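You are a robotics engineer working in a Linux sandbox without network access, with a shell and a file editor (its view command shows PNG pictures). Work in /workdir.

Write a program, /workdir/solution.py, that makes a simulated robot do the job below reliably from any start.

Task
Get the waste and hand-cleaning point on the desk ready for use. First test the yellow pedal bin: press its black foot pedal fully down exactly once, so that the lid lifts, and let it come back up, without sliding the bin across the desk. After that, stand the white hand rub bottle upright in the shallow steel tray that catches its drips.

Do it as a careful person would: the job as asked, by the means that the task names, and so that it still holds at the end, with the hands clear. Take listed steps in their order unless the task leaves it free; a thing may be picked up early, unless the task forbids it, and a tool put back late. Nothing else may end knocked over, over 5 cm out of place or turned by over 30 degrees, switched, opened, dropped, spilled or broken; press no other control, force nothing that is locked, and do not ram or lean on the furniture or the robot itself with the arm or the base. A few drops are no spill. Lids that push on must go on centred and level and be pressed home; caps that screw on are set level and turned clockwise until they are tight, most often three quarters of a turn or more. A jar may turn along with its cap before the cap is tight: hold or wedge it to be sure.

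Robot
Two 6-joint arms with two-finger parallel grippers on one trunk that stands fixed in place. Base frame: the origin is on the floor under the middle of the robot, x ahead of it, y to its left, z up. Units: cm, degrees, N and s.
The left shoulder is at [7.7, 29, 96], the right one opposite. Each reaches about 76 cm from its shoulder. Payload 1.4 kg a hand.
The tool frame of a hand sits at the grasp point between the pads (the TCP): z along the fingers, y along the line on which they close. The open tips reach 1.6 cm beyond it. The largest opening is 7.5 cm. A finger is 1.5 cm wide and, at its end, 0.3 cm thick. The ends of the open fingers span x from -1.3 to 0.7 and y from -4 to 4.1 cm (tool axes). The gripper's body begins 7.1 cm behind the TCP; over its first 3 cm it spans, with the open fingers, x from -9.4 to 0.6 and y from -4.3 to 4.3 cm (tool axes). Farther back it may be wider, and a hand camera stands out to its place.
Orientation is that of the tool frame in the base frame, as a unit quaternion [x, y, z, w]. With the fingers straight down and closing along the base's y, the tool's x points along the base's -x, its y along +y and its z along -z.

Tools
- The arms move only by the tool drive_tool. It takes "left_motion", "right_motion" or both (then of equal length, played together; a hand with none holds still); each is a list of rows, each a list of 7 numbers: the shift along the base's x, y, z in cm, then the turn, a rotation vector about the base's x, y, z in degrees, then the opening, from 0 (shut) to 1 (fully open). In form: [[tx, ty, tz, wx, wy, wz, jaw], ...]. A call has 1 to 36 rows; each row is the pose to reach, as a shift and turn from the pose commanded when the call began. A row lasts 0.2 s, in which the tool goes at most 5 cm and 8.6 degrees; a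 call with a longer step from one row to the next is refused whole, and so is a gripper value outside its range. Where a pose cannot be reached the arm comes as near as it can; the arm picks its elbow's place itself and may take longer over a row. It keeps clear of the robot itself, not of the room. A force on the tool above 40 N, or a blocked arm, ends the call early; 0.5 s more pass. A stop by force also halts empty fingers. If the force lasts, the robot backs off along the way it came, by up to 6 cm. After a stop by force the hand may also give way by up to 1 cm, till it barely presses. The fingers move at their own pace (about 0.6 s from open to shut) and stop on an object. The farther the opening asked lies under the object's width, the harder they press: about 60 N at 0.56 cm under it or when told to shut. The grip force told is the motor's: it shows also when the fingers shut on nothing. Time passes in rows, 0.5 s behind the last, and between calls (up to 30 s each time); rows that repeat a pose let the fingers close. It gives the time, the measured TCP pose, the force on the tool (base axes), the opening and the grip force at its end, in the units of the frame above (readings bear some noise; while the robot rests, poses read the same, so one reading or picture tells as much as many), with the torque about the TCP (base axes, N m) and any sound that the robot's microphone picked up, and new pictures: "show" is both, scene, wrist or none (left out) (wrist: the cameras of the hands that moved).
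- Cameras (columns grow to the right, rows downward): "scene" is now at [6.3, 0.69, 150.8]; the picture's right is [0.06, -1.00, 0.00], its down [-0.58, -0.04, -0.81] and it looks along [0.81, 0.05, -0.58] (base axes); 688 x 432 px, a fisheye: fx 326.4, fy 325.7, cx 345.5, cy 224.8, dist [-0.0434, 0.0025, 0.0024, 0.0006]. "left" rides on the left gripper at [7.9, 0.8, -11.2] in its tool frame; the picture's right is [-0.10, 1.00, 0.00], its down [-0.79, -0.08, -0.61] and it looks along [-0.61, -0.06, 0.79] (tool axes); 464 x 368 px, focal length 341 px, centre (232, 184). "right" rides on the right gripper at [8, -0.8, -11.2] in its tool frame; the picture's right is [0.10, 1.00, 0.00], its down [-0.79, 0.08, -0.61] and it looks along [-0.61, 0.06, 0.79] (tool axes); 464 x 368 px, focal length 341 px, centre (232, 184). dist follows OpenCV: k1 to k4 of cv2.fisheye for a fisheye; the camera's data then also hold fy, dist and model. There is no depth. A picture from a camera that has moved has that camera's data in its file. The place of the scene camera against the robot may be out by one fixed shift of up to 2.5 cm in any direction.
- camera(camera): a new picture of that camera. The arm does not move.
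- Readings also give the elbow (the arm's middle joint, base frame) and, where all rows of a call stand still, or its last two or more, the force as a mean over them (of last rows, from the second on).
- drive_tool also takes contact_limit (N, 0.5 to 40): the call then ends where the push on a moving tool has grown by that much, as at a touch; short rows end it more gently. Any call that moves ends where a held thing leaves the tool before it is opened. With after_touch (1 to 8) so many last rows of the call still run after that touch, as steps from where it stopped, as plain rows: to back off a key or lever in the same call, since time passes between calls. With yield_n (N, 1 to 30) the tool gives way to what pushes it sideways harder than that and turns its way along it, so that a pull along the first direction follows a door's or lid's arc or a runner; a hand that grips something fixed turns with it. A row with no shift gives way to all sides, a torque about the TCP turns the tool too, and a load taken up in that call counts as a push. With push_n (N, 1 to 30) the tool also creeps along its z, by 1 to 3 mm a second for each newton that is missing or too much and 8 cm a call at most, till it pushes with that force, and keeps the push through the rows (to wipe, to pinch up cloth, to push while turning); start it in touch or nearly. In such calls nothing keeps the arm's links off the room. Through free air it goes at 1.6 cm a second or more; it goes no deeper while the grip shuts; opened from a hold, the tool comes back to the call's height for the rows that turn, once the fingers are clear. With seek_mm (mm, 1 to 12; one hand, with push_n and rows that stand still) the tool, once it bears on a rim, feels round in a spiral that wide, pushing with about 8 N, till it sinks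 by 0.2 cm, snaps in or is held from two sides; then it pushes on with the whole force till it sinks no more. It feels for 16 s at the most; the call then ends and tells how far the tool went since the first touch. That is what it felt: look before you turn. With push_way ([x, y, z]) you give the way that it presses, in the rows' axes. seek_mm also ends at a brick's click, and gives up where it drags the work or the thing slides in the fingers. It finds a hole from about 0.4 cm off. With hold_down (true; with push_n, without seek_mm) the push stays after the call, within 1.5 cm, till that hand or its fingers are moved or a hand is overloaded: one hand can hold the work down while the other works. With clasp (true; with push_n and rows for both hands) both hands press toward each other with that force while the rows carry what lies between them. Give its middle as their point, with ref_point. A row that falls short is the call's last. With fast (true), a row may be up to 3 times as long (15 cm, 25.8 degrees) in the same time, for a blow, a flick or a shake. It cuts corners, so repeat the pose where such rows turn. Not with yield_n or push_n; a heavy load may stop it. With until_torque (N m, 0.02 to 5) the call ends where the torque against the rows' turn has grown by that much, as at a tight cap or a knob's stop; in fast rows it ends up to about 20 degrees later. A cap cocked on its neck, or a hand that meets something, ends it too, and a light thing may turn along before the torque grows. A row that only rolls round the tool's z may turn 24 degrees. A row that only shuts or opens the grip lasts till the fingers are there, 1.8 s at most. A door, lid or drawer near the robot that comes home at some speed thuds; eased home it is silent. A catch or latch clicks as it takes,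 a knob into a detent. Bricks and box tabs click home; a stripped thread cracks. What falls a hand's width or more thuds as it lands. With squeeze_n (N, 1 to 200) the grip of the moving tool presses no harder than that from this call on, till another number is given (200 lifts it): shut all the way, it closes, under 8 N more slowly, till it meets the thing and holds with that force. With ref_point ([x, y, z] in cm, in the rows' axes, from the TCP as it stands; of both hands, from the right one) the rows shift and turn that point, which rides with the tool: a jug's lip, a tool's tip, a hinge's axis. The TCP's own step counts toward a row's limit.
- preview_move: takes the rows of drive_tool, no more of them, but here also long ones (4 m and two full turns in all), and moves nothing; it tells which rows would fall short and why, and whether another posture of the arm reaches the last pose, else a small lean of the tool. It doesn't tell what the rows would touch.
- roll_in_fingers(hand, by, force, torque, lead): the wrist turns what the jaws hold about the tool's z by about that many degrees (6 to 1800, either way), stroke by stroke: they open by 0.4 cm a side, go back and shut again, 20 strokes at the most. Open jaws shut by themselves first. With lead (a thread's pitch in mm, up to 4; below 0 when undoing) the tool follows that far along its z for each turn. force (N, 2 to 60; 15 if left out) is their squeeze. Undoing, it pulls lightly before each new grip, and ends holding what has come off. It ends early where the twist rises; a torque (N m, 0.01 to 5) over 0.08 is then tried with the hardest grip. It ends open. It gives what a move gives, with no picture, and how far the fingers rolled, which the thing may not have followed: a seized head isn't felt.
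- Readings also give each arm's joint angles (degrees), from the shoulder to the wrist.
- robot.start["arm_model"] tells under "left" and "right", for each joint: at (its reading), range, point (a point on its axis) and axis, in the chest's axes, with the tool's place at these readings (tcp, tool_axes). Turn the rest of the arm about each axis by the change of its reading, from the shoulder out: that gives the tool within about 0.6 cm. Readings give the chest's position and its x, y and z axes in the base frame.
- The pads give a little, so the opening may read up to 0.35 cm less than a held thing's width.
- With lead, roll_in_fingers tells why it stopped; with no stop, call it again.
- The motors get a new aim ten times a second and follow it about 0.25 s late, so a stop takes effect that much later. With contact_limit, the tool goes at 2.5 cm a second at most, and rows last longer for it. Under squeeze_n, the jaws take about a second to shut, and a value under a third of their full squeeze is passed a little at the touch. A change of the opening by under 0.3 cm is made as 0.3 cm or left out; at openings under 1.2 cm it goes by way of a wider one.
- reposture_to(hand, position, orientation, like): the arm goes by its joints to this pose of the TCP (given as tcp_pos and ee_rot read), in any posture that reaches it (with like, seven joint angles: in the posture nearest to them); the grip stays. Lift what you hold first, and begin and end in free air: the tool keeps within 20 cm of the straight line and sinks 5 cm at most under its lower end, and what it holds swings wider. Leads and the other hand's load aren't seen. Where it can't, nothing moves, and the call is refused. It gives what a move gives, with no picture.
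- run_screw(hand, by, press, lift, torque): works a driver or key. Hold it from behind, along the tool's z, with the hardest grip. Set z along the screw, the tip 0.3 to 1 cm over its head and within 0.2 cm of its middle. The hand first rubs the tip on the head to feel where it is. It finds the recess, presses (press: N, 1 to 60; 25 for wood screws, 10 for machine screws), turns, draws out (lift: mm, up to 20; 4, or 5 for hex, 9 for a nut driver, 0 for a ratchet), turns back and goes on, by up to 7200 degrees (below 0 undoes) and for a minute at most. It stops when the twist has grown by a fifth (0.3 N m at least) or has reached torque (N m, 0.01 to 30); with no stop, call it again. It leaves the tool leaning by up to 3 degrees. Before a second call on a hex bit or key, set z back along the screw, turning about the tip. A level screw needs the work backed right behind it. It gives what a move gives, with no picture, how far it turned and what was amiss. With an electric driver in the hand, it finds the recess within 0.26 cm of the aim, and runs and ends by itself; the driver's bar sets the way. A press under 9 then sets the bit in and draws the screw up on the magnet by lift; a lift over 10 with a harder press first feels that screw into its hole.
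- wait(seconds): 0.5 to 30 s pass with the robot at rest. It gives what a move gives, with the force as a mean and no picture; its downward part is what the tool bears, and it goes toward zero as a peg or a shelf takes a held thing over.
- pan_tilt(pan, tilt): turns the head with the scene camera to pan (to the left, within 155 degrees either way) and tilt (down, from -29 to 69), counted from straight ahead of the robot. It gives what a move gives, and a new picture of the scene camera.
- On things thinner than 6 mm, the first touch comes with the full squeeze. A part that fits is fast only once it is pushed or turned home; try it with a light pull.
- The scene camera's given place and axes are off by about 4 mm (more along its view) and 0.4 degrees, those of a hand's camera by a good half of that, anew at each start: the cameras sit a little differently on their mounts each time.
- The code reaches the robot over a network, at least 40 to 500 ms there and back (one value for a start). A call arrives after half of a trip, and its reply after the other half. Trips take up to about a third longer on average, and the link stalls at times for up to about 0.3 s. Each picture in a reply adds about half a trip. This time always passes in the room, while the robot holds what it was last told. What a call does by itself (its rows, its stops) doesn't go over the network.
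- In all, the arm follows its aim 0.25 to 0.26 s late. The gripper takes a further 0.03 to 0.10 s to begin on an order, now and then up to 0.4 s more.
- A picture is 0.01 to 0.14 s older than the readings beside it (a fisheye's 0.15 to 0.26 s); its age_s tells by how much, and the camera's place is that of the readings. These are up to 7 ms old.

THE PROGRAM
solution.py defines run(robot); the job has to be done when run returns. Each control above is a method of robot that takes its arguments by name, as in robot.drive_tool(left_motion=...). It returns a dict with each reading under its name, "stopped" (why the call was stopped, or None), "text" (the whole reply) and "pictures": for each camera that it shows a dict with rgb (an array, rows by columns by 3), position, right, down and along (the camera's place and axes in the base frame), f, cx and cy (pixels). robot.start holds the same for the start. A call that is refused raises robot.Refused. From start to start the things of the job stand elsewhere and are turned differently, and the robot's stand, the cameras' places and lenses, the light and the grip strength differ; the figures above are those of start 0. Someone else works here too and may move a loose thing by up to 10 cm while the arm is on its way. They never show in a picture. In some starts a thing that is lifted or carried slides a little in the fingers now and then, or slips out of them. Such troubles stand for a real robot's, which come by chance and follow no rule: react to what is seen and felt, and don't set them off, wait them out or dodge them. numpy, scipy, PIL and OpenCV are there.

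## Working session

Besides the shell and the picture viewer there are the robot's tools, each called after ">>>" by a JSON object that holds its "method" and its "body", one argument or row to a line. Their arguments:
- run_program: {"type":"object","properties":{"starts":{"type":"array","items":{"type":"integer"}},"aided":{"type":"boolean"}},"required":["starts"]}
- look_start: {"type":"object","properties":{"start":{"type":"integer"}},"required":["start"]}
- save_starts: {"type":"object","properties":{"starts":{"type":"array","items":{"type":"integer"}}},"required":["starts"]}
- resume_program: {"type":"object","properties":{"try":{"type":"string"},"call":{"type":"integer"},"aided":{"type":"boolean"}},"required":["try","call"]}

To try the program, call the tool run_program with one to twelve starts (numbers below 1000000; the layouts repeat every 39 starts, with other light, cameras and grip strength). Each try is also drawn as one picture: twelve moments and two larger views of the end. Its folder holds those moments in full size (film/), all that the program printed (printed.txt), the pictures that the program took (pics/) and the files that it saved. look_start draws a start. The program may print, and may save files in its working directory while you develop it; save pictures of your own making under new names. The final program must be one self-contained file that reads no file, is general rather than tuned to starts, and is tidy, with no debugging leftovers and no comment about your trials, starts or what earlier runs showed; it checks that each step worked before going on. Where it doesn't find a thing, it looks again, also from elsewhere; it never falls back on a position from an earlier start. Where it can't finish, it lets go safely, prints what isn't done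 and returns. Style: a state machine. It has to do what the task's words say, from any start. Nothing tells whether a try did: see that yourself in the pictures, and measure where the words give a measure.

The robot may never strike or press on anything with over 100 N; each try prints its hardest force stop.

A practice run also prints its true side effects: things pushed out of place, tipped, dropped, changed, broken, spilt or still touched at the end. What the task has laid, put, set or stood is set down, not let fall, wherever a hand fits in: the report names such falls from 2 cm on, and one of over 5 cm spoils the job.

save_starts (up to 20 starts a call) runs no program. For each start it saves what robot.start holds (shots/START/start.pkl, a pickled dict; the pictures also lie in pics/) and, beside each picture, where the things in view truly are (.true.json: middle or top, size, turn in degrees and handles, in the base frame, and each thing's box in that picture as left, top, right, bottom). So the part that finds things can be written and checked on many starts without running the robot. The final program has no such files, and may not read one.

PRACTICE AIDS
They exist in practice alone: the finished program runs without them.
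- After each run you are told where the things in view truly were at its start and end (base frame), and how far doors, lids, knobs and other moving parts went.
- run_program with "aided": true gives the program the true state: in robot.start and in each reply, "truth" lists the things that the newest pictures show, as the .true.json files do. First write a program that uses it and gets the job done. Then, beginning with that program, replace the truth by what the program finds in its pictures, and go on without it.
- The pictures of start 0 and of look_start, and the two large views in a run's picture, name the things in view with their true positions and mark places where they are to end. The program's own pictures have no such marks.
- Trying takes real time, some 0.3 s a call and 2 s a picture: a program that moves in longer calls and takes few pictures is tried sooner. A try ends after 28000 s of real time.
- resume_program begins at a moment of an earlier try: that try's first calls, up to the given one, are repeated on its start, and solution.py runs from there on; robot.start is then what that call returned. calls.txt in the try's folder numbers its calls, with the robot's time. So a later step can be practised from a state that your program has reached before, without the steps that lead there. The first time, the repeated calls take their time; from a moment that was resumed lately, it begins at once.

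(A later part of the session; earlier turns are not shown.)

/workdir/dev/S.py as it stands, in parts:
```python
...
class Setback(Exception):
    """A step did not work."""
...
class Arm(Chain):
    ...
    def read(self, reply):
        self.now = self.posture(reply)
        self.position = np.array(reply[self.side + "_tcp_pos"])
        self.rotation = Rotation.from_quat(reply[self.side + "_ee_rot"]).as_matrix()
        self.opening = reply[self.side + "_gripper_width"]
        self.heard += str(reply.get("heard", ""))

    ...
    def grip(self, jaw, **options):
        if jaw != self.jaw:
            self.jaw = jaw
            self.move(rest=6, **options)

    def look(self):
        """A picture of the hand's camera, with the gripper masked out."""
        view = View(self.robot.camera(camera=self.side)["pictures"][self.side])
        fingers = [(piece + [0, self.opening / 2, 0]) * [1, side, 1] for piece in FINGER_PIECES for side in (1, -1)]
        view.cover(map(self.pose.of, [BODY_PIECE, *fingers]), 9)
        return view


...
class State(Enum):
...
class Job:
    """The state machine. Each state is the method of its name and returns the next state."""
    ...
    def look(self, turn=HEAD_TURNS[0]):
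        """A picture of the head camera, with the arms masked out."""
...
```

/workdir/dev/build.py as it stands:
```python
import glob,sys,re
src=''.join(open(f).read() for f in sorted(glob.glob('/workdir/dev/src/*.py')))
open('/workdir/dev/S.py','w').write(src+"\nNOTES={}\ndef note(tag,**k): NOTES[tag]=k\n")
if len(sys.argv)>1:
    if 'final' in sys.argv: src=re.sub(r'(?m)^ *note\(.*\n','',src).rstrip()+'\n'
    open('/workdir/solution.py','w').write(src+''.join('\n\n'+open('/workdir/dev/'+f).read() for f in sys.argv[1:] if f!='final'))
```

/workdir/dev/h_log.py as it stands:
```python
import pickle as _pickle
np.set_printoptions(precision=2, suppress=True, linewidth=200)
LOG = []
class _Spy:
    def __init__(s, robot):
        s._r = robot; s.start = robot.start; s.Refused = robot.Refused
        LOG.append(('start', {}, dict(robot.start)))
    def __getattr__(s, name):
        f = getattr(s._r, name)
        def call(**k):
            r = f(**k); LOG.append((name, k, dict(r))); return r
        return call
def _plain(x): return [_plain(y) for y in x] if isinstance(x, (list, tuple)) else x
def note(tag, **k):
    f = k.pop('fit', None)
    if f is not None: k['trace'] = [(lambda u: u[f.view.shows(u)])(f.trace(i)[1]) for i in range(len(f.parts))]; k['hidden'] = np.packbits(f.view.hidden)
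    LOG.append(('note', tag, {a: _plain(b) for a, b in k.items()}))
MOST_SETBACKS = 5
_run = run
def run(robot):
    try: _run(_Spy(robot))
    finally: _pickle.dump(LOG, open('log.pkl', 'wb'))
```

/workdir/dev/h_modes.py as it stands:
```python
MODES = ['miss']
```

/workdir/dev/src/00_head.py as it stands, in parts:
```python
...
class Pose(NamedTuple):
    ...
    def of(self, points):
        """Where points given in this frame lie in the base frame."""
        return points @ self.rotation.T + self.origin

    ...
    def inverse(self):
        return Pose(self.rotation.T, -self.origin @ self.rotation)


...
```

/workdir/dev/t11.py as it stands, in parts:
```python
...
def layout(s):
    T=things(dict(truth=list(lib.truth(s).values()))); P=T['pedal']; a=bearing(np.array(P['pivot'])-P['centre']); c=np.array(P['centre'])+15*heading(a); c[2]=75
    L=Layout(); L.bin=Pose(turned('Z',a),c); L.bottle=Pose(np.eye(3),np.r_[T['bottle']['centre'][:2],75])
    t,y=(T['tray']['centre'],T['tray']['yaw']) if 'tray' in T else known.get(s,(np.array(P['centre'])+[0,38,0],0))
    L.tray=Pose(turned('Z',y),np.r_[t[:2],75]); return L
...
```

```bash
cd /workdir; grep -H "held thing left" runs/0{13,14,15,16,17,18,19,20,21,24,25,32}_*/printed.txt | sed -E 's/runs\/([0-9]+)_start([0-9]+)\/printed.txt:([A-Z_]+).*row ([0-9]+).*/\1 \2 \3 \4/' | cut -c1-100; ls -d runs/0{13,14,15,16,17,18,19,20,21,24,25,32}_* | wc -l; cat dev/src/50_plan.py
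```

```text
013 47 CARRY_BOTTLE 3
013 47 LIFT_BOTTLE 10
014 80 LIFT_BOTTLE 1
014 84 LIFT_BOTTLE 4
014 86 CARRY_BOTTLE 5
015 94 LIFT_BOTTLE 5
015 94 CARRY_BOTTLE 4
015 95 LIFT_BOTTLE 4
016 102 LIFT_BOTTLE 5
016 92 LIFT_BOTTLE 5
016 99 LIFT_BOTTLE 5
016 99 LIFT_BOTTLE 5
016 99 LIFT_BOTTLE 5
017 114 LIFT_BOTTLE 5
017 114 LIFT_BOTTLE 5
017 92 CARRY_BOTTLE 4
017 92 CARRY_BOTTLE 4
018 1123 LIFT_BOTTLE 2
018 1123 LIFT_BOTTLE 5
018 1123 CARRY_BOTTLE 4
018 1123 LIFT_BOTTLE 5
018 1126 CARRY_BOTTLE 3
018 1128 LIFT_BOTTLE 4
019 1138 LIFT_BOTTLE 5
019 1139 LIFT_BOTTLE 5
020 1133 LIFT_BOTTLE 12
020 1133 WITHDRAW 1
020 1133 LIFT_BOTTLE 2
020 1133 LIFT_BOTTLE 6
025 1144 LIFT_BOTTLE 5
025 1144 LIFT_BOTTLE 5
025 1144 LIFT_BOTTLE 4
025 1151 LIFT_BOTTLE 4
032 1155 LIFT_BOTTLE 5
032 1155 CARRY_BOTTLE 7
032 1159 LIFT_BOTTLE 4
032 1165 LIFT_BOTTLE 5
125
# ---------------------------------------------------------------- choosing hands and ways

STAND_OFF = 8.0      # how far before its goal the hand takes its first close look
PEDAL_STROKE = 2.8
GRIP_POINT = np.array([-0.3, 0.0, -0.5])  # where the bottle's axis crosses the pads, in the tool frame
CARRY_HEIGHT = 3.9   # of the bottle's foot over the desk


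class Layout:
    """Where the things were last seen."""

    def __init__(self):
        self.bin = self.bottle = self.tray = None

    def bin_posts(self):
        """Upright cylinders (middle of the top, radius) that fill out the bin."""
        pedal = [[*self.bin.of(PEDAL_SPOT + [0, side, 0]), 2.8] for side in (-2.4, 0, 2.4)]
        return np.array([[*self.bin.of(BIN_HEIGHT * UP), BIN_RADIUS + 0.2], *pedal])

    def fixtures(self):
        posts = [[0, 0, DESK, 999], *self.bin_posts()]
        if self.tray:
            posts += [[*self.tray.of(np.array([along, 0, TRAY_HEIGHT])), 7.5] for along in (-5, 0, 5)]
        return np.array(posts)

    def bottle_posts(self):
        return np.array([[*self.bottle.of(14.5 * UP), BOTTLE_RADIUS], [*self.bottle.of(BOTTLE_HEIGHT * UP), 2.0]])

    def posts(self):
        return np.concatenate([self.fixtures(), self.bottle_posts()])


def gap(centres, radii, posts):
    """The least distance between these balls and these upright cylinders."""
    side = np.linalg.norm(centres[..., None, :2] - posts[:, :2], axis=-1) - posts[:, 3]
    top = centres[..., None, 2] - posts[:, 2]
    distance = np.hypot(np.maximum(side, 0), np.maximum(top, 0)) + np.minimum(np.maximum(side, top), 0)
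    return (distance - radii[:, None]).min(axis=(-1, -2), initial=99)


def options(*ranges):
    return np.array(list(product(*ranges)), float).T


def reaches(arm, position, rotations):
    """The postures for a position, and merits for the reach that is left beyond it."""
    outward = heading(bearing(position.reshape(-1, 3)[0] - arm.base))
    beyond = [arm.solve(position + farther * outward, rotations, 0.0) for farther in (-1, -0.5, 0, 0.5, 1, 2, 3)]
    return arm.solve(position, rotations, 2.0), 2.0 * np.isfinite(beyond)[..., 0].sum(axis=0)


def best(merits):
    merits = np.where(np.isnan(merits), -np.inf, merits)
    return merits.max(), merits.argmax()


def staleness(rotations, tried):
    """A cost for orientations like those that have been tried in vain."""
    alike = 1 + 2 * np.cos(np.radians(18))
    return sum(2.0 * (np.sum(rotations * rotation, axis=(-1, -2)) > alike) for rotation in tried)


def plan_press(arm, layout, tried):
    """The merit and the tool's orientation of this arm's best way to press the pedal."""
    spot = layout.bin.of(PEDAL_SPOT)
    swerve, pitch, roll = options(range(-70, 71, 10), range(16, 69, 4), range(-90, 91, 15))
    rotations = tool_axes(bearing(spot - arm.base) + swerve, pitch, roll)
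    touch = spot - rotations @ FINGERTIP
    down, spare = reaches(arm, touch - PEDAL_STROKE * UP, rotations)
    centres, radii = arm.balls(np.stack([arm.solve(touch - STAND_OFF * rotations[..., 2], rotations),
                                         arm.solve(touch, rotations), down]), 0.0)
    hand = np.linalg.norm(centres[1] - spot, axis=-1) > 6.5
    room = gap(np.where(hand[..., None], centres, 999), radii, layout.fixtures()).min(axis=0)
    to_bottle = gap(centres, radii, layout.bottle_posts()).min(axis=0)
    camera = touch + rotations @ CAMERA_BALLS[0, :3]
    sight = gap(np.linspace(camera, spot, 6, axis=1)[:, :4], np.zeros(4), layout.bottle_posts())
    strain = np.linalg.norm(arm.give(down, -20 * UP)[:, 3:], axis=1)
    merits = (3 * np.minimum(room, 2.0) + 2 * np.minimum(to_bottle, 3.5) + 0.5 * np.minimum(sight, 6.0)
              + 0.5 * np.minimum(camera[:, 2] - spot[2], 4.0) + spare
              - 0.15 * strain - 0.02 * np.abs(swerve) - 0.03 * np.abs(roll) - staleness(rotations, tried))
    merit, k = best(np.where(np.minimum(room, to_bottle) > 0.3, merits, np.nan))
    note('press plan ' + arm.side, merit=merit, way=(swerve[k], pitch[k], roll[k]), room=room[k], bottle=to_bottle[k], elbow=down[k, 2], sight=sight[k], cam=camera[k, 2] - spot[2])
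    return merit, rotations[k]


def plan_hold(arm, cap, pitches, posts, eye):
    """For each pitch, the merit and the tool's orientation of the best way to hold the cap there."""
    swerve, pitch = np.meshgrid(np.arange(-60.0, 61.0, 10.0), pitches)
    rotations = tool_axes(bearing(cap - arm.base) + swerve, pitch)
    position = cap - rotations @ GRIP_POINT
    hold, spare = reaches(arm, position, rotations)
    centres, radii = arm.balls(np.stack([arm.solve(position - STAND_OFF * rotations[..., 2], rotations), hold]), 7.5)
    room = gap(centres, radii, posts).min(axis=0)
    sight = unit(cap - GRIP_HEIGHT * UP - eye)
    to_sight = (np.linalg.norm(np.cross(centres[1] - eye, sight), axis=-1) - radii).min(axis=-1)
    merits = (3 * np.minimum(room, 3.0) + 0.3 * np.minimum(to_sight, 6.0) + spare
              - 0.03 * np.abs(swerve) - 0.03 * np.abs(pitch - 32) - 0.1 * np.maximum(pitch - 36, 0))
    merits = np.where(room > 0.3, merits, -np.inf)
    return merits.max(axis=1), rotations[np.arange(len(pitches)), merits.argmax(axis=1)]


def plan_grasp(arm, layout, tried, eye):
    """The merit and the tool's orientation of this arm's best grasp for bringing the bottle to the tray."""
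    pitches = np.arange(-8.0, 57.0, 4.0)
    (taking, rotations), (setting, _) = (plan_hold(arm, pose.of(GRIP_HEIGHT * UP), pitches, layout.fixtures(), eye)
                                         for pose in (layout.bottle, layout.tray))
    merit, k = best(taking + setting - staleness(rotations, tried))
    note('grasp plan ' + arm.side, merit=merit, pitch=pitches[k], yaw=bearing(rotations[k][:, 2]))
    return merit, rotations[k]


def detour(start, goal, layout):
    """The places, if any, that the bottle's foot has to pass to keep off the bin and its pedal."""
    ways = [[]] + [[(3 * start + goal) / 4 - out * layout.bin.rotation[:, 0]] for out in (3, 6, 9, 12)]

    def merit(way):
        path = between([start, *way, goal], 1.0)[2:]
        return min(gap(path, np.full(len(path), BOTTLE_RADIUS), layout.bin_posts()), 1.0)
    return max(ways, key=merit)


def route(arm, goal, posts):
    """Postures that lead from the parked arm to the goal with the most room to spare."""
    position, rotation = arm.tool(goal)
    up, back = options((0, 6, 12, 20), (0, 6, 12, 20))
    vias = arm.solve(position + up[:, None] * UP - back[:, None] * heading(goal[0]), rotation)
    ways = [[arm.parked(via[0]), via, goal] for via in [goal, *vias] if not np.isnan(via).any()]

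    def merit(way):
        path = between(way, 3.0)
        room = gap(*arm.balls(path, arm.opening), posts)
        return -np.sum(np.maximum(7 - room, 0) ** 3) - len(path)
    return max(ways, key=merit)
```

View /workdir/runs/032_start1155/film.png

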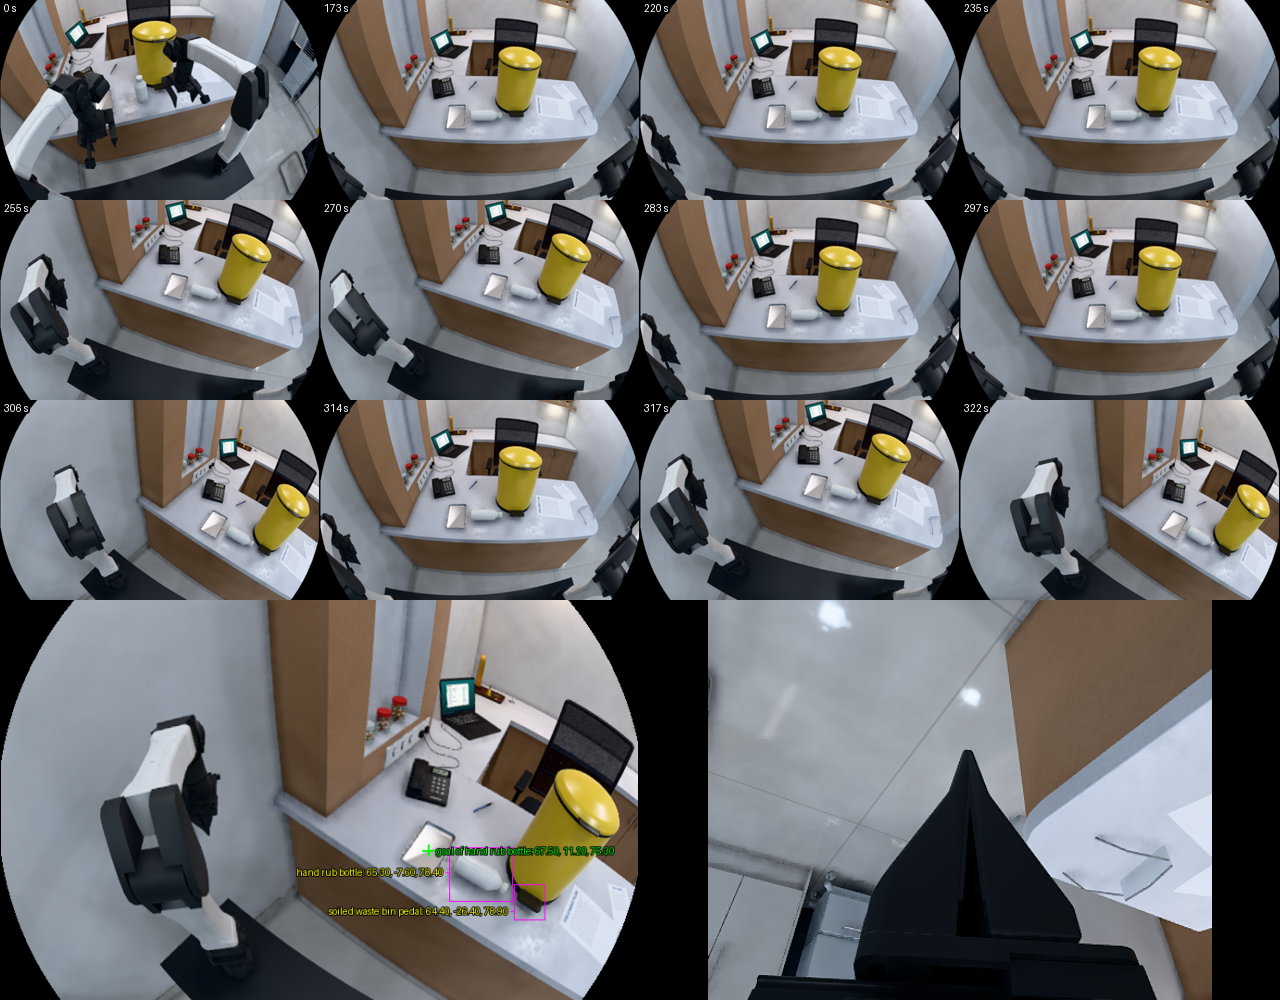

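```bash
cd /workdir/dev; cat > h_drop.py <<'E'
# dev: skip the pedal; on the first carry, let the bottle fall on the tray's rim
import time as _time
_init = Job.__init__
def _init2(self, robot):
    _init(self, robot); self.pedal_pressed, self.widest_lid = True, 68.0
    self._R = np.random.default_rng(int(abs(sum(robot.start['left_tcp_pos'])) * 100))
Job.__init__ = _init2
_carry = Job.carry_bottle
def _drop(self):
    Job.carry_bottle = _carry
    tray, hold = self.layout.tray, self.hold
    way = tray.inverse().of(hold.source); way = way / np.max(np.abs(way[:2]) / ([9.7, 5.7] + self._R.uniform(-2, 2.8)))
    real = self.spot_in_tray; self.spot_in_tray = lambda: tray.of(way * [1, 1, 0])
    _carry(self); del self.spot_in_tray
    self.arm.grip(1.0); self.arm.start_over if 0 else None
    raise Setback('FAKE drop')
Job.carry_bottle = _drop
E
echo "MOST_SETBACKS = 1" > h_modes.py; python3 build.py h_log.py h_modes.py h_drop.py; cat src/00_head.py src/10_kin.py
```

```text
"""Test the pedal bin once, then stand the hand rub bottle in its drip tray.

Lengths are in cm, angles in degrees and forces in N, all in the robot's base frame.
"""
from enum import Enum, auto
from functools import cached_property
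from itertools import cycle, product
from typing import NamedTuple

import cv2
import numpy as np
from scipy import ndimage
from scipy.spatial import ConvexHull
from scipy.spatial.transform import Rotation

UP = np.array([0.0, 0.0, 1.0])


def unit(vectors):
    return vectors / (np.linalg.norm(vectors, axis=-1, keepdims=True) + 1e-12)


def turned(axes, *angles):
    """Rotation matrices for turns about the named axes, one after the other."""
    angles = np.stack(np.broadcast_arrays(*angles), axis=-1)
    matrices = Rotation.from_euler(axes, angles.reshape(-1, len(axes)), degrees=True).as_matrix()
    return matrices.reshape(*angles.shape[:-1], 3, 3)


def heading(angle):
    return np.array([np.cos(np.radians(angle)), np.sin(np.radians(angle)), 0.0])


def bearing(vector):
    return np.degrees(np.arctan2(vector[1], vector[0]))


def twisted(vectors):
    """Rotation matrices for rotation vectors."""
    return Rotation.from_rotvec(np.radians(vectors)).as_matrix()


class Pose(NamedTuple):
    rotation: np.ndarray
    origin: np.ndarray

    def of(self, points):
        """Where points given in this frame lie in the base frame."""
        return points @ self.rotation.T + self.origin

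    def __matmul__(self, other):
        return Pose(self.rotation @ other.rotation, self.of(other.origin))

    def inverse(self):
        return Pose(self.rotation.T, -self.origin @ self.rotation)


def lathe(*profile):
    """Points of a solid of revolution about z, given as (radius, height) pairs."""
    angle = np.radians(np.arange(0, 360, 5))
    return np.concatenate([np.stack([r * np.cos(angle), r * np.sin(angle), np.full_like(angle, h)], axis=1)
                           for r, h in profile])


def slab(length, width, corner, *profile):
    """Points of a plate with rounded corners, given as (inset, height) pairs."""
    angle = np.radians(np.arange(5, 360, 10))
    way = np.stack([np.cos(angle), np.sin(angle)], axis=1)
    core = np.sign(way) * [length / 2 - corner, width / 2 - corner]
    return np.concatenate([np.column_stack([core + (corner - inset) * way, np.full_like(angle, h)])
                           for inset, h in profile])


# ---------------------------------------------------------------- the arms' geometry

# Joint order: swing, shoulder, elbow, wrist pitch, wrist yaw, wrist roll.
SHOULDER_OUT, UPPER_ARM, FOREARM, WRIST = 2.0, 26.4, np.array([24.5, 0.0, 6.0]), 7.4
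TCP_IN_WRIST = np.array([4.4, 0.0, 16.63])
FINGERTIP = np.array([0.0, 0.0, 1.6])
LEVEL_TOOL = np.array([[0.0, 0.0, 1.0], [0.0, 1.0, 0.0], [-1.0, 0.0, 0.0]])
MOST_SPAN = 51.45  # from shoulder to wrist, with the elbow still a little bent
JOINT_LOW = np.array([-140.0, -70.0, 20.0, -84.0, -80.0, -112.0])
JOINT_HIGH = np.array([140.0, 112.0, 165.0, 84.0, 80.0, 112.0])
STIFFNESS = np.array([80.0, 80.0, 80.0, 11.0, 10.0, 10.0])  # N m per radian

# Balls (x, y, z, radius) in the tool frame that fill out one finger, the gripper and its camera.
FINGER_BALLS = np.array([[-0.3, 0.2, 0.9, 0.8], [-0.4, 0.4, -1.2, 1.1], [-0.9, 0.8, -3.6, 1.5], [-0.9, 1.0, -6.0, 1.6],
                         [-3.4, 1.0, -6.0, 1.6], [-6.0, 0.6, -7.2, 1.1], [-8.3, 0.6, -7.6, 1.0]])
BODY_BALLS = np.array([[x, y, -8.2, 1.2] for x in (-8.4, -5.7, -3.0, -0.4) for y in (-3.3, 0.0, 3.3)]
                      + [[x, y, -11.0, 1.8] for x in (-7.6, -4.4, -1.2) for y in (-3.8, 0.0, 3.8)]
                      + [[-4.4, 0.0, z, 3.3] for z in (-14.0, -17.0)])
CAMERA_BALLS = np.array([[8.5, 0.0, -12.0, 2.1], [5.5, 0.0, -12.3, 1.0], [2.5, 0.0, -12.6, 1.0]])
# Corners of the convex pieces of one finger and of the gripper's body, as its own camera sees them.
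FINGER_PIECES = [np.array([[x, y, z] for x in (-1.3, 0.7) for y, z in corners])
                 for corners in ([(0, 1.6), (0.3, 1.6), (0, -1.2), (0.8, -1.2)],
                                 [(0, -1.2), (0.8, -1.2), (2.9, -5.0), (2.9, -7.0), (0, -7.0)])]
BODY_PIECE = np.array(list(product((-9.4, 0.6), (-6.0, 6.0), (-9.5, -6.4))))


def tool_axes(yaw, pitch, roll=0.0):
    """Tool orientation with the fingers heading along yaw and pitch degrees below level."""
    return turned("ZYX", yaw, pitch, roll) @ LEVEL_TOOL


class Chain:
    """The kinematics of one arm. Postures are arrays of joint angles and may be stacked."""

    def __init__(self, start, side):
        self.side, self.sign = side, 1.0 if side == "left" else -1.0
        points = np.array(start["arm_model"][side]["point"]) + start["chest position"]
        self.base = np.array([points[0, 0], points[0, 1], points[1, 2]])

    def posture(self, reply):
        swing, shoulder, _, elbow, pitch, yaw, roll = reply[self.side + "_joint angles"]
        return np.array([-self.sign * swing, shoulder, elbow, pitch, self.sign * (yaw - 90), -self.sign * roll])

    def frames(self, posture):
        """Origins and axes of the links from the turret to the tool."""
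        swing, shoulder, elbow, pitch, yaw, roll = np.moveaxis(posture, -1, 0)
        axes = [turned("Z", swing), turned("ZY", swing, shoulder), turned("ZY", swing, shoulder + elbow - 90),
                turned("ZY", swing, shoulder + elbow - 90 + pitch)]
        axes.append(axes[3] @ turned("Z", yaw))
        axes.append(axes[4] @ turned("X", roll) @ LEVEL_TOOL)
        links = [SHOULDER_OUT * axes[0][..., 0], UPPER_ARM * axes[1][..., 2], axes[2] @ FOREARM,
                 WRIST * axes[3][..., 0], axes[5] @ TCP_IN_WRIST]
        return self.base + np.cumsum([0 * links[0], *links], axis=0), axes

    def tool(self, posture):
        origins, axes = self.frames(posture)
        return origins[5], axes[5]

    def solve(self, position, rotation, short=1.0):
        """The posture for a tool pose, or for one that falls so much short of it; NaN where there is none."""
        wrist = position - rotation @ TCP_IN_WRIST - self.base
        swing = np.degrees(np.arctan2(wrist[..., 1], wrist[..., 0]))
        local = turned("Z", -swing) @ rotation @ LEVEL_TOOL.T
        pitch = np.arctan2(-local[..., 2, 0], local[..., 0, 0])
        yaw = np.arcsin(np.clip(local[..., 1, 0], -1, 1))
        roll = np.arctan2(-local[..., 1, 2], local[..., 1, 1])
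        out = np.hypot(wrist[..., 0], wrist[..., 1]) - SHOULDER_OUT - WRIST * np.cos(pitch)
        up = wrist[..., 2] + WRIST * np.sin(pitch)
        fore = np.linalg.norm(FOREARM)
        span = np.where(np.hypot(out, up) < MOST_SPAN + short, np.clip(np.hypot(out, up), 2.0, MOST_SPAN), np.nan)
        bend = np.arccos((span ** 2 - UPPER_ARM ** 2 - fore ** 2) / (2 * UPPER_ARM * fore))
        shoulder = np.arctan2(out, up) - np.arctan2(fore * np.sin(bend), UPPER_ARM + fore * np.cos(bend))
        elbow = bend + np.arctan2(FOREARM[2], FOREARM[0])
        rest = np.degrees([shoulder, elbow, pitch - shoulder - elbow + np.pi / 2, yaw, roll])
        posture = np.stack([swing, *rest], axis=-1)
        return np.where(allowed(posture)[..., None], posture, np.nan)

    def torques(self, posture, push, at):
        """Joint torques (N m) with which the tool point `at` exerts the force `push`."""
        origins, axes = self.frames(posture)
        point = origins[5] + axes[5] @ at
        hinges = [axes[0][..., 2], axes[1][..., 1], axes[2][..., 1], axes[3][..., 1], axes[4][..., 2], axes[4][..., 0]]
        return np.stack([np.sum(np.cross(point - origins[min(k, 4)], push) * hinge, axis=-1)
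                         for k, hinge in enumerate(hinges)], axis=-1) / 100

    def balls(self, posture, opening):
        """Centres and radii of balls that fill out the arm; those of the two fingers come first."""
        origins, axes = self.frames(posture)
        finger = FINGER_BALLS + [0, opening / 2, 0, 0]
        hand = np.concatenate([finger, finger * [1, -1, 1, 1], BODY_BALLS,
                               CAMERA_BALLS + [0, 0.8 * self.sign, 0, 0]])
        links = [(5, hand),
                 (3, np.array([[0, -1.5, 0, 3.8], [0, 1.5, 0, 3.8], [3.5, 0, 3.5, 3.2], [7.4, 0, 5.8, 3.7]])),
                 (2, np.array([[x, 0, 6.0, 3.4] for x in range(6, 23, 4)] + [[2, 0, 4, 4.6], [0, 0, 0, 5.2]])),
                 (1, np.array([[0, 0, z, 3.6] for z in range(0, 22, 4)]))]
        centres = [origins[k][..., None, :] + balls[:, :3] @ np.swapaxes(axes[k], -1, -2) for k, balls in links]
        return np.concatenate(centres, axis=-2), np.concatenate([balls[:, 3] for _, balls in links])

    def parked(self, swing):
        """The arm folded over its shoulder, clear of everything on the desk."""
        return self.solve(self.base + 26 * heading(swing) + 5 * UP, tool_axes(swing, 78))


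def allowed(posture):
    return np.all((posture > JOINT_LOW) & (posture < JOINT_HIGH), axis=-1)
```

>>> {"method": "run_program", "body": {
  "starts": [0,2,3,5,7,8,10,13,16,19,22,24],
  "aided": true
}}

```text
start 0: the program crashed; ended at 42 s after 27 calls; force stops 0; side effects: counter rub is still touched; picture: runs/033_start0/film.png
truly, at the start (base frame, cm): soiled waste bin pedal middle [73.6, -9.7, 78.9], turned to -0.0 degrees (shut 0.0, open 6.0); hand rub bottle middle [66.0, 3.2, 84.5], turned 83.0 degrees
truly, at the end (base frame, cm): soiled waste bin pedal middle [73.6, -9.7, 78.9], turned to -0.0 degrees (shut 0.0, open 6.0); hand rub bottle middle [65.9, 2.9, 88.1], turned 83.0 degrees; soiled waste bin middle [88.6, -9.1, 92.2], turned -88.0 degrees; soiled waste bin lid middle [88.5, -9.1, 111.3], turned to -0.0 degrees (shut 0.0, open 94.0); instrument tray middle [69.9, 28.9, 75.9], turned 12.0 degrees
truly, parts that move: soiled waste bin pedal turns from 0 (shut) to 6 (open) degrees: -0 at the start, -0 to -0 on the way, -0 at the end; soiled waste bin lid turns from 0 (shut) to 94 (open) degrees: -0 at the start, -0 to -0 on the way, -0 at the end
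Traceback (most recent call last):
  File "solution.py", line 1340, in run
    try: _run(_Spy(robot))
         ~~~~^^^^^^^^^^^^^
  File "solution.py", line 1317, in run
    Job(robot).run()
    ~~~~~~~~~~~~~~^^
  File "solution.py", line 1068, in run
    state = getattr(self, state.name.lower())()
  File "solution.py", line 1358, in _drop
    way = tray.inverse().of(hold.source); way = way / np.max(np.abs(way[:2]) / ([9.7, 5.7] + self._R.uniform(-2, 2.8)))
                                                                                ~~~~~~~~~~~^~~~~~~~~~~~~~~~~~~~~~~~~~
TypeError: can only concatenate list (not "float") to list

start 2: the program crashed; ended at 38 s after 24 calls; force stops 0; side effects: counter rub is still touched; picture: runs/033_start2/film.png
truly, at the start (base frame, cm): soiled waste bin pedal middle [70.4, -14.6, 78.9], turned to -0.0 degrees (shut 0.0, open 6.0); hand rub bottle middle [60.9, -3.3, 84.5], turned 56.0 degrees; instrument tray top [61.8, 14.2, 75.3], turned 143.0 degrees; instrument tray middle [61.8, 14.2, 75.9], turned 143.0 degrees
truly, at the end (base frame, cm): soiled waste bin pedal middle [70.4, -14.6, 78.9], turned to -0.0 degrees (shut 0.0, open 6.0); hand rub bottle middle [60.9, -2.9, 87.8], turned 56.0 degrees; instrument tray top [61.8, 14.2, 75.3], turned 143.0 degrees; instrument tray middle [61.8, 14.2, 75.9], turned 143.0 degrees; soiled waste bin middle [85.4, -14.6, 92.2], turned -90.0 degrees; soiled waste bin lid middle [85.3, -14.6, 111.3], turned to -0.0 degrees (shut 0.0, open 94.0)
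truly, parts that move: soiled waste bin pedal turns from 0 (shut) to 6 (open) degrees: -0 at the start, -0 to -0 on the way, -0 at the end; soiled waste bin lid turns from 0 (shut) to 94 (open) degrees: -0 at the start, -0 to -0 on the way, -0 at the end
Traceback (most recent call last):
  File "solution.py", line 1340, in run
    try: _run(_Spy(robot))
         ~~~~^^^^^^^^^^^^^
  File "solution.py", line 1317, in run
    Job(robot).run()
    ~~~~~~~~~~~~~~^^
  File "solution.py", line 1068, in run
    state = getattr(self, state.name.lower())()
  File "solution.py", line 1358, in _drop
    way = tray.inverse().of(hold.source); way = way / np.max(np.abs(way[:2]) / ([9.7, 5.7] + self._R.uniform(-2, 2.8)))
                                                                                ~~~~~~~~~~~^~~~~~~~~~~~~~~~~~~~~~~~~~
TypeError: can only concatenate list (not "float") to list

start 3: the program crashed; ended at 44 s after 25 calls; force stops 0; side effects: counter rub is still touched; picture: runs/033_start3/film.png
truly, at the start (base frame, cm): soiled waste bin pedal middle [53.9, -22.7, 78.9], turned to -0.0 degrees (shut 0.0, open 6.0); hand rub bottle middle [61.6, 1.7, 84.5], turned -110.0 degrees; instrument tray top [63.9, 15.4, 75.3], turned 0.0 degrees; instrument tray middle [63.9, 15.4, 75.9], turned 0.0 degrees
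truly, at the end (base frame, cm): soiled waste bin pedal middle [53.9, -22.7, 78.9], turned to -0.0 degrees (shut 0.0, open 6.0); hand rub bottle middle [61.8, 1.7, 88.4], turned -110.0 degrees; instrument tray top [63.9, 15.4, 75.3], turned 0.0 degrees; instrument tray middle [63.9, 15.4, 75.9], turned 0.0 degrees; soiled waste bin middle [68.9, -23.2, 92.2], turned -92.0 degrees; soiled waste bin lid middle [68.8, -23.2, 111.3], turned to -0.0 degrees (shut 0.0, open 94.0); handset middle [90.3, 32.4, 80.8], turned -72.0 degrees
truly, parts that move: soiled waste bin pedal turns from 0 (shut) to 6 (open) degrees: -0 at the start, -0 to -0 on the way, -0 at the end; soiled waste bin lid turns from 0 (shut) to 94 (open) degrees: -0 at the start, -0 to -0 on the way, -0 at the end
Traceback (most recent call last):
  File "solution.py", line 1340, in run
    try: _run(_Spy(robot))
         ~~~~^^^^^^^^^^^^^
  File "solution.py", line 1317, in run
    Job(robot).run()
    ~~~~~~~~~~~~~~^^
  File "solution.py", line 1068, in run
    state = getattr(self, state.name.lower())()
  File "solution.py", line 1358, in _drop
    way = tray.inverse().of(hold.source); way = way / np.max(np.abs(way[:2]) / ([9.7, 5.7] + self._R.uniform(-2, 2.8)))
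                                                                                ~~~~~~~~~~~^~~~~~~~~~~~~~~~~~~~~~~~~~
TypeError: can only concatenate list (not "float") to list

start 5: the program crashed; ended at 39 s after 27 calls; force stops 0; side effects: counter rub is still touched; picture: runs/033_start5/film.png
truly, at the start (base frame, cm): soiled waste bin pedal middle [37.3, -68.6, 78.9], turned to -0.0 degrees (shut 0.0, open 6.0); hand rub bottle middle [38.7, -54.7, 84.5], turned -48.0 degrees; instrument tray top [61.2, -42.4, 75.3], turned -137.0 degrees; soiled waste bin middle [47.5, -79.6, 92.2], turned -137.0 degrees; treatment plan sheet middle [15.1, -91.7, 75.0], its own corners [[-3.1, -90.8, 75.0], [8.3, -108.5, 75.1], [33.3, -92.5, 75.1], [22.0, -74.8, 75.0]], 100% lying open; soiled waste bin lid middle [47.4, -79.5, 111.3], turned to -0.0 degrees (shut 0.0, open 94.0)
truly, at the end (base frame, cm): soiled waste bin pedal middle [37.3, -68.6, 78.9], turned to -0.0 degrees (shut 0.0, open 6.0); hand rub bottle middle [38.7, -54.6, 88.4], turned -48.0 degrees; instrument tray top [61.2, -42.4, 75.3], turned -137.0 degrees; soiled waste bin middle [47.5, -79.6, 92.2], turned -137.0 degrees; soiled waste bin lid middle [47.4, -79.5, 111.3], turned to -0.0 degrees (shut 0.0, open 94.0); instrument tray middle [61.2, -42.4, 75.9], turned -137.0 degrees
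truly, parts that move: soiled waste bin pedal turns from 0 (shut) to 6 (open) degrees: -0 at the start, -0 to -0 on the way, -0 at the end; soiled waste bin lid turns from 0 (shut) to 94 (open) degrees: -0 at the start, -0 to -0 on the way, -0 at the end
Traceback (most recent call last):
  File "solution.py", line 1340, in run
    try: _run(_Spy(robot))
         ~~~~^^^^^^^^^^^^^
  File "solution.py", line 1317, in run
    Job(robot).run()
    ~~~~~~~~~~~~~~^^
  File "solution.py", line 1068, in run
    state = getattr(self, state.name.lower())()
  File "solution.py", line 1358, in _drop
    way = tray.inverse().of(hold.source); way = way / np.max(np.abs(way[:2]) / ([9.7, 5.7] + self._R.uniform(-2, 2.8)))
                                                                                ~~~~~~~~~~~^~~~~~~~~~~~~~~~~~~~~~~~~~
TypeError: can only concatenate list (not "float") to list

start 7: the program crashed; ended at 48 s after 26 calls; force stops 0; side effects: counter rub is still touched; picture: runs/033_start7/film.png
truly, at the start (base frame, cm): soiled waste bin pedal middle [63.1, -9.9, 78.9], turned to -0.0 degrees (shut 0.0, open 6.0); hand rub bottle middle [52.8, 7.6, 84.5], turned 85.0 degrees; instrument tray middle [61.8, 32.1, 75.9], turned -121.0 degrees
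truly, at the end (base frame, cm): soiled waste bin pedal middle [63.1, -9.9, 78.9], turned to -0.0 degrees (shut 0.0, open 6.0); hand rub bottle middle [52.9, 7.5, 87.9], turned 85.0 degrees; soiled waste bin middle [78.1, -8.8, 92.2], turned -86.0 degrees; instrument tray middle [61.8, 32.1, 75.9], turned -121.0 degrees; soiled waste bin lid middle [78.0, -8.8, 111.3], turned to -0.0 degrees (shut 0.0, open 94.0)
truly, parts that move: soiled waste bin pedal turns from 0 (shut) to 6 (open) degrees: -0 at the start, -0 to -0 on the way, -0 at the end; soiled waste bin lid turns from 0 (shut) to 94 (open) degrees: -0 at the start, -0 to -0 on the way, -0 at the end
Traceback (most recent call last):
  File "solution.py", line 1340, in run
    try: _run(_Spy(robot))
         ~~~~^^^^^^^^^^^^^
  File "solution.py", line 1317, in run
    Job(robot).run()
    ~~~~~~~~~~~~~~^^
  File "solution.py", line 1068, in run
    state = getattr(self, state.name.lower())()
  File "solution.py", line 1358, in _drop
    way = tray.inverse().of(hold.source); way = way / np.max(np.abs(way[:2]) / ([9.7, 5.7] + self._R.uniform(-2, 2.8)))
                                                                                ~~~~~~~~~~~^~~~~~~~~~~~~~~~~~~~~~~~~~
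TypeError: can only concatenate list (not "float") to list

start 8: the program crashed; ended at 35 s after 23 calls; force stops 0; side effects: counter rub is still touched; picture: runs/033_start8/film.png
truly, at the start (base frame, cm): soiled waste bin pedal middle [60.3, 36.6, 78.9], turned to -0.0 degrees (shut 0.0, open 6.0); hand rub bottle middle [37.9, 38.6, 84.5], turned 79.0 degrees; instrument tray middle [44.5, 60.1, 75.9], turned -81.0 degrees
truly, at the end (base frame, cm): soiled waste bin pedal middle [60.3, 36.6, 78.9], turned to -0.0 degrees (shut 0.0, open 6.0); hand rub bottle middle [37.9, 38.8, 88.6], turned 79.0 degrees; instrument tray middle [44.5, 60.1, 75.9], turned -81.0 degrees; soiled waste bin middle [70.6, 47.5, 92.2], turned -43.0 degrees; soiled waste bin lid middle [70.5, 47.4, 111.3], turned to -0.0 degrees (shut 0.0, open 94.0)
truly, parts that move: soiled waste bin pedal turns from 0 (shut) to 6 (open) degrees: -0 at the start, -0 to -0 on the way, -0 at the end; soiled waste bin lid turns from 0 (shut) to 94 (open) degrees: -0 at the start, -0 to -0 on the way, -0 at the end
Traceback (most recent call last):
  File "solution.py", line 1340, in run
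    try: _run(_Spy(robot))
         ~~~~^^^^^^^^^^^^^
  File "solution.py", line 1317, in run
    Job(robot).run()
    ~~~~~~~~~~~~~~^^
  File "solution.py", line 1068, in run
    state = getattr(self, state.name.lower())()
  File "solution.py", line 1358, in _drop
    way = tray.inverse().of(hold.source); way = way / np.max(np.abs(way[:2]) / ([9.7, 5.7] + self._R.uniform(-2, 2.8)))
                                                                                ~~~~~~~~~~~^~~~~~~~~~~~~~~~~~~~~~~~~~
TypeError: can only concatenate list (not "float") to list

start 10: the program ran to its end; ended at 78 s after 46 calls; force stops 0; side effects: none; picture: runs/033_start10/film.png
truly, at the start (base frame, cm): soiled waste bin pedal middle [58.8, -14.1, 78.9], turned to -0.0 degrees (shut 0.0, open 6.0); hand rub bottle middle [55.0, -5.0, 84.5], turned 173.0 degrees; instrument tray top [63.1, 24.4, 75.3], turned -148.0 degrees; instrument tray middle [63.1, 24.4, 75.9], turned -148.0 degrees
truly, at the end (base frame, cm): soiled waste bin pedal middle [58.8, -14.1, 78.9], turned to -0.0 degrees (shut 0.0, open 6.0); hand rub bottle middle [55.3, -4.5, 84.5], turned 173.0 degrees; instrument tray top [63.1, 24.4, 75.3], turned -148.0 degrees
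truly, parts that move: soiled waste bin pedal turns from 0 (shut) to 6 (open) degrees: -0 at the start, -0 to -0 on the way, -0 at the end; soiled waste bin lid turns from 0 (shut) to 94 (open) degrees: -0 at the start, -0 to -0 on the way, -0 at the end
LIFT_BOTTLE: the left arm stopped: stopped in row 5 (left hand): the held thing left the tool; the commanded pose is now the measured one
LIFT_BOTTLE: the left arm stopped: stopped in row 5 (left hand): the held thing left the tool; the commanded pose is now the measured one
Not done: the bottle was not seen standing in the tray.

start 13: the program crashed; ended at 47 s after 24 calls; force stops 0; side effects: counter rub is still touched; picture: runs/033_start13/film.png
truly, at the start (base frame, cm): soiled waste bin pedal middle [55.4, -24.6, 78.9], turned to -0.0 degrees (shut 0.0, open 6.0); hand rub bottle middle [64.4, -7.0, 84.5], turned 168.0 degrees; instrument tray top [65.8, 13.2, 75.3], turned 122.0 degrees; instrument tray middle [65.8, 13.2, 75.9], turned 122.0 degrees
truly, at the end (base frame, cm): soiled waste bin pedal middle [55.4, -24.6, 78.9], turned to -0.0 degrees (shut 0.0, open 6.0); hand rub bottle middle [64.2, -7.1, 88.1], turned 168.0 degrees; instrument tray top [65.8, 13.2, 75.3], turned 122.0 degrees; soiled waste bin middle [70.4, -25.9, 92.2], turned -95.0 degrees; soiled waste bin lid middle [70.3, -25.9, 111.3], turned to -0.0 degrees (shut 0.0, open 94.0); instrument tray middle [65.8, 13.2, 75.9], turned 122.0 degrees
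truly, parts that move: soiled waste bin pedal turns from 0 (shut) to 6 (open) degrees: -0 at the start, -0 to -0 on the way, -0 at the end; soiled waste bin lid turns from 0 (shut) to 94 (open) degrees: -0 at the start, -0 to -0 on the way, -0 at the end
Traceback (most recent call last):
  File "solution.py", line 1340, in run
    try: _run(_Spy(robot))
         ~~~~^^^^^^^^^^^^^
  File "solution.py", line 1317, in run
    Job(robot).run()
    ~~~~~~~~~~~~~~^^
  File "solution.py", line 1068, in run
    state = getattr(self, state.name.lower())()
  File "solution.py", line 1358, in _drop
    way = tray.inverse().of(hold.source); way = way / np.max(np.abs(way[:2]) / ([9.7, 5.7] + self._R.uniform(-2, 2.8)))
                                                                                ~~~~~~~~~~~^~~~~~~~~~~~~~~~~~~~~~~~~~
TypeError: can only concatenate list (not "float") to list

start 16: the program crashed; ended at 34 s after 23 calls; force stops 0; side effects: counter rub is still touched; picture: runs/033_start16/film.png
truly, at the start (base frame, cm): soiled waste bin pedal middle [60.5, -6.9, 78.9], turned to -0.0 degrees (shut 0.0, open 6.0); hand rub bottle middle [55.3, 8.2, 84.5], turned 145.0 degrees; instrument tray top [62.0, 27.9, 75.3], turned 76.0 degrees; instrument tray middle [62.0, 27.9, 75.9], turned 76.0 degrees
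truly, at the end (base frame, cm): soiled waste bin pedal middle [60.5, -6.9, 78.9], turned to -0.0 degrees (shut 0.0, open 6.0); hand rub bottle middle [55.2, 8.3, 88.0], turned 145.0 degrees; instrument tray top [62.0, 27.9, 75.3], turned 76.0 degrees; soiled waste bin middle [75.5, -5.8, 92.2], turned -86.0 degrees; soiled waste bin lid middle [75.4, -5.8, 111.3], turned to -0.0 degrees (shut 0.0, open 94.0); instrument tray middle [62.0, 27.9, 75.9], turned 76.0 degrees
truly, parts that move: soiled waste bin pedal turns from 0 (shut) to 6 (open) degrees: -0 at the start, -0 to -0 on the way, -0 at the end; soiled waste bin lid turns from 0 (shut) to 94 (open) degrees: -0 at the start, -0 to -0 on the way, -0 at the end
Traceback (most recent call last):
  File "solution.py", line 1340, in run
    try: _run(_Spy(robot))
         ~~~~^^^^^^^^^^^^^
  File "solution.py", line 1317, in run
    Job(robot).run()
    ~~~~~~~~~~~~~~^^
  File "solution.py", line 1068, in run
    state = getattr(self, state.name.lower())()
  File "solution.py", line 1358, in _drop
    way = tray.inverse().of(hold.source); way = way / np.max(np.abs(way[:2]) / ([9.7, 5.7] + self._R.uniform(-2, 2.8)))
                                                                                ~~~~~~~~~~~^~~~~~~~~~~~~~~~~~~~~~~~~~
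TypeError: can only concatenate list (not "float") to list

start 19: the program crashed; ended at 44 s after 25 calls; force stops 0; side effects: counter rub is still touched; picture: runs/033_start19/film.png
truly, at the start (base frame, cm): soiled waste bin pedal middle [51.9, -23.3, 78.9], turned to -0.0 degrees (shut 0.0, open 6.0); hand rub bottle middle [57.0, -4.4, 84.5], turned 48.0 degrees; instrument tray top [61.1, 13.8, 75.3], turned 42.0 degrees; instrument tray middle [61.1, 13.8, 75.9], turned 42.0 degrees
truly, at the end (base frame, cm): soiled waste bin pedal middle [51.9, -23.3, 78.9], turned to -0.0 degrees (shut 0.0, open 6.0); hand rub bottle middle [56.7, -4.5, 88.0], turned 48.0 degrees; instrument tray top [61.1, 13.8, 75.3], turned 42.0 degrees; soiled waste bin middle [66.9, -24.0, 92.2], turned -93.0 degrees; soiled waste bin lid middle [66.8, -24.0, 111.3], turned to -0.0 degrees (shut 0.0, open 94.0); instrument tray middle [61.1, 13.8, 75.9], turned 42.0 degrees
truly, parts that move: soiled waste bin pedal turns from 0 (shut) to 6 (open) degrees: -0 at the start, -0 to -0 on the way, -0 at the end; soiled waste bin lid turns from 0 (shut) to 94 (open) degrees: -0 at the start, -0 to -0 on the way, -0 at the end
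Traceback (most recent call last):
  File "solution.py", line 1340, in run
    try: _run(_Spy(robot))
         ~~~~^^^^^^^^^^^^^
  File "solution.py", line 1317, in run
    Job(robot).run()
    ~~~~~~~~~~~~~~^^
  File "solution.py", line 1068, in run
    state = getattr(self, state.name.lower())()
  File "solution.py", line 1358, in _drop
    way = tray.inverse().of(hold.source); way = way / np.max(np.abs(way[:2]) / ([9.7, 5.7] + self._R.uniform(-2, 2.8)))
                                                                                ~~~~~~~~~~~^~~~~~~~~~~~~~~~~~~~~~~~~~
TypeError: can only concatenate list (not "float") to list

start 22: the program crashed; ended at 98 s after 52 calls; force stops 0; side effects: counter rub is still touched; picture: runs/033_start22/film.png
truly, at the start (base frame, cm): soiled waste bin pedal middle [65.4, -16.0, 78.9], turned to -0.0 degrees (shut 0.0, open 6.0); hand rub bottle middle [57.5, 3.5, 84.5], turned 44.0 degrees; instrument tray top [65.0, 29.0, 75.3], turned -11.0 degrees; instrument tray middle [65.0, 29.0, 75.9], turned -11.0 degrees
truly, at the end (base frame, cm): soiled waste bin pedal middle [65.4, -16.0, 78.9], turned to -0.0 degrees (shut 0.0, open 6.0); hand rub bottle middle [57.7, 3.7, 87.9], turned 44.0 degrees; instrument tray top [65.0, 29.0, 75.3], turned -11.0 degrees; soiled waste bin middle [80.3, -15.1, 92.2], turned -86.0 degrees; soiled waste bin lid middle [80.2, -15.1, 111.3], turned to -0.0 degrees (shut 0.0, open 94.0); instrument tray middle [65.0, 29.0, 75.9], turned -11.0 degrees; pen middle [95.5, 14.9, 75.5], turned -21.0 degrees
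truly, parts that move: soiled waste bin pedal turns from 0 (shut) to 6 (open) degrees: -0 at the start, -0 to -0 on the way, -0 at the end; soiled waste bin lid turns from 0 (shut) to 94 (open) degrees: -0 at the start, -0 to -0 on the way, -0 at the end
LIFT_BOTTLE: the left arm stopped: stopped in row 5 (left hand): the held thing left the tool; the commanded pose is now the measured one
Traceback (most recent call last):
  File "solution.py", line 1340, in run
    try: _run(_Spy(robot))
         ~~~~^^^^^^^^^^^^^
  File "solution.py", line 1317, in run
    Job(robot).run()
    ~~~~~~~~~~~~~~^^
  File "solution.py", line 1068, in run
    state = getattr(self, state.name.lower())()
  File "solution.py", line 1358, in _drop
    way = tray.inverse().of(hold.source); way = way / np.max(np.abs(way[:2]) / ([9.7, 5.7] + self._R.uniform(-2, 2.8)))
                                                                                ~~~~~~~~~~~^~~~~~~~~~~~~~~~~~~~~~~~~~
TypeError: can only concatenate list (not "float") to list

start 24: the program crashed; ended at 40 s after 23 calls; force stops 0; side effects: counter rub is still touched; picture: runs/033_start24/film.png
truly, at the start (base frame, cm): soiled waste bin pedal middle [64.4, -26.4, 78.9], turned to -0.0 degrees (shut 0.0, open 6.0); hand rub bottle middle [61.5, -12.8, 84.5], turned 35.0 degrees; instrument tray top [67.5, 11.2, 75.3], turned 177.0 degrees
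truly, at the end (base frame, cm): soiled waste bin pedal middle [64.4, -26.4, 78.9], turned to -0.0 degrees (shut 0.0, open 6.0); hand rub bottle middle [61.5, -12.7, 87.9], turned 35.0 degrees; soiled waste bin middle [79.4, -27.9, 92.2], turned -96.0 degrees; soiled waste bin lid middle [79.3, -27.9, 111.3], turned to -0.0 degrees (shut 0.0, open 94.0); instrument tray middle [67.5, 11.2, 75.9], turned 177.0 degrees; pen middle [99.1, -0.7, 75.5], turned -31.0 degrees
truly, parts that move: soiled waste bin pedal turns from 0 (shut) to 6 (open) degrees: -0 at the start, -0 to -0 on the way, -0 at the end; soiled waste bin lid turns from 0 (shut) to 94 (open) degrees: -0 at the start, -0 to -0 on the way, -0 at the end
Traceback (most recent call last):
  File "solution.py", line 1340, in run
    try: _run(_Spy(robot))
         ~~~~^^^^^^^^^^^^^
  File "solution.py", line 1317, in run
    Job(robot).run()
    ~~~~~~~~~~~~~~^^
  File "solution.py", line 1068, in run
    state = getattr(self, state.name.lower())()
  File "solution.py", line 1358, in _drop
    way = tray.inverse().of(hold.source); way = way / np.max(np.abs(way[:2]) / ([9.7, 5.7] + self._R.uniform(-2, 2.8)))
                                                                                ~~~~~~~~~~~^~~~~~~~~~~~~~~~~~~~~~~~~~
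TypeError: can only concatenate list (not "float") to list
```

```bash
cd /workdir/dev; sed -i 's/(\[9.7, 5.7\] + self/(np.array([9.7, 5.7]) + self/; s/; self.arm.start_over if 0 else None//' h_drop.py
python3 - <<'E'
s=open('h_log.py').read()
if 'traceback' not in s:
    s=s.replace("    finally:","    except Exception as e:\n        import traceback; print('CRASH', repr(e)[:150], [(f.name, f.lineno) for f in traceback.extract_tb(e.__traceback__)[-3:]])\n    finally:")
    open('h_log.py','w').write(s)
s=open('h_drop.py').read()
s=s.replace("    raise Setback('FAKE drop')","    self._dropped = True\n    raise Setback('FAKE drop')")
open('h_drop.py','w').write(s)
open('h_modes.py','w').write('''
def _end(self):
    if getattr(self, '_dropped', False):
        self.look(); self.robot.wait(seconds=10); self.look(); self.bottle_placed = True; return State.END
    return _sv(self)
_sv = Job.survey; Job.survey = _end
''')
E
python3 build.py h_log.py h_modes.py h_drop.py
```

```text
(no output)
```

>>> {"method": "run_program", "body": {
  "starts": [0],
  "aided": true
}}

```text
start 0: the program ran to its end; ended at 68 s after 39 calls; force stops 0; side effects: counter rub tipped; counter rub was dropped, not set down; hand rub bottle was let fall 9 cm into its place; picture: runs/034_start0/film.png
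truly, at the start (base frame, cm): soiled waste bin pedal middle [73.6, -9.7, 78.9], turned to -0.0 degrees (shut 0.0, open 6.0); hand rub bottle middle [66.0, 3.2, 84.5], turned 83.0 degrees
truly, at the end (base frame, cm): soiled waste bin pedal middle [73.6, -9.7, 78.9], turned to -0.0 degrees (shut 0.0, open 6.0); hand rub bottle middle [72.1, 9.2, 78.4], turned 12.0 degrees; instrument tray top [69.9, 28.9, 75.3], turned 12.0 degrees
truly, parts that move: soiled waste bin pedal turns from 0 (shut) to 6 (open) degrees: -0 at the start, -0 to -0 on the way, -0 at the end; soiled waste bin lid turns from 0 (shut) to 94 (open) degrees: -0 at the start, -0 to -0 on the way, -0 at the end
CARRY_BOTTLE: FAKE drop
```

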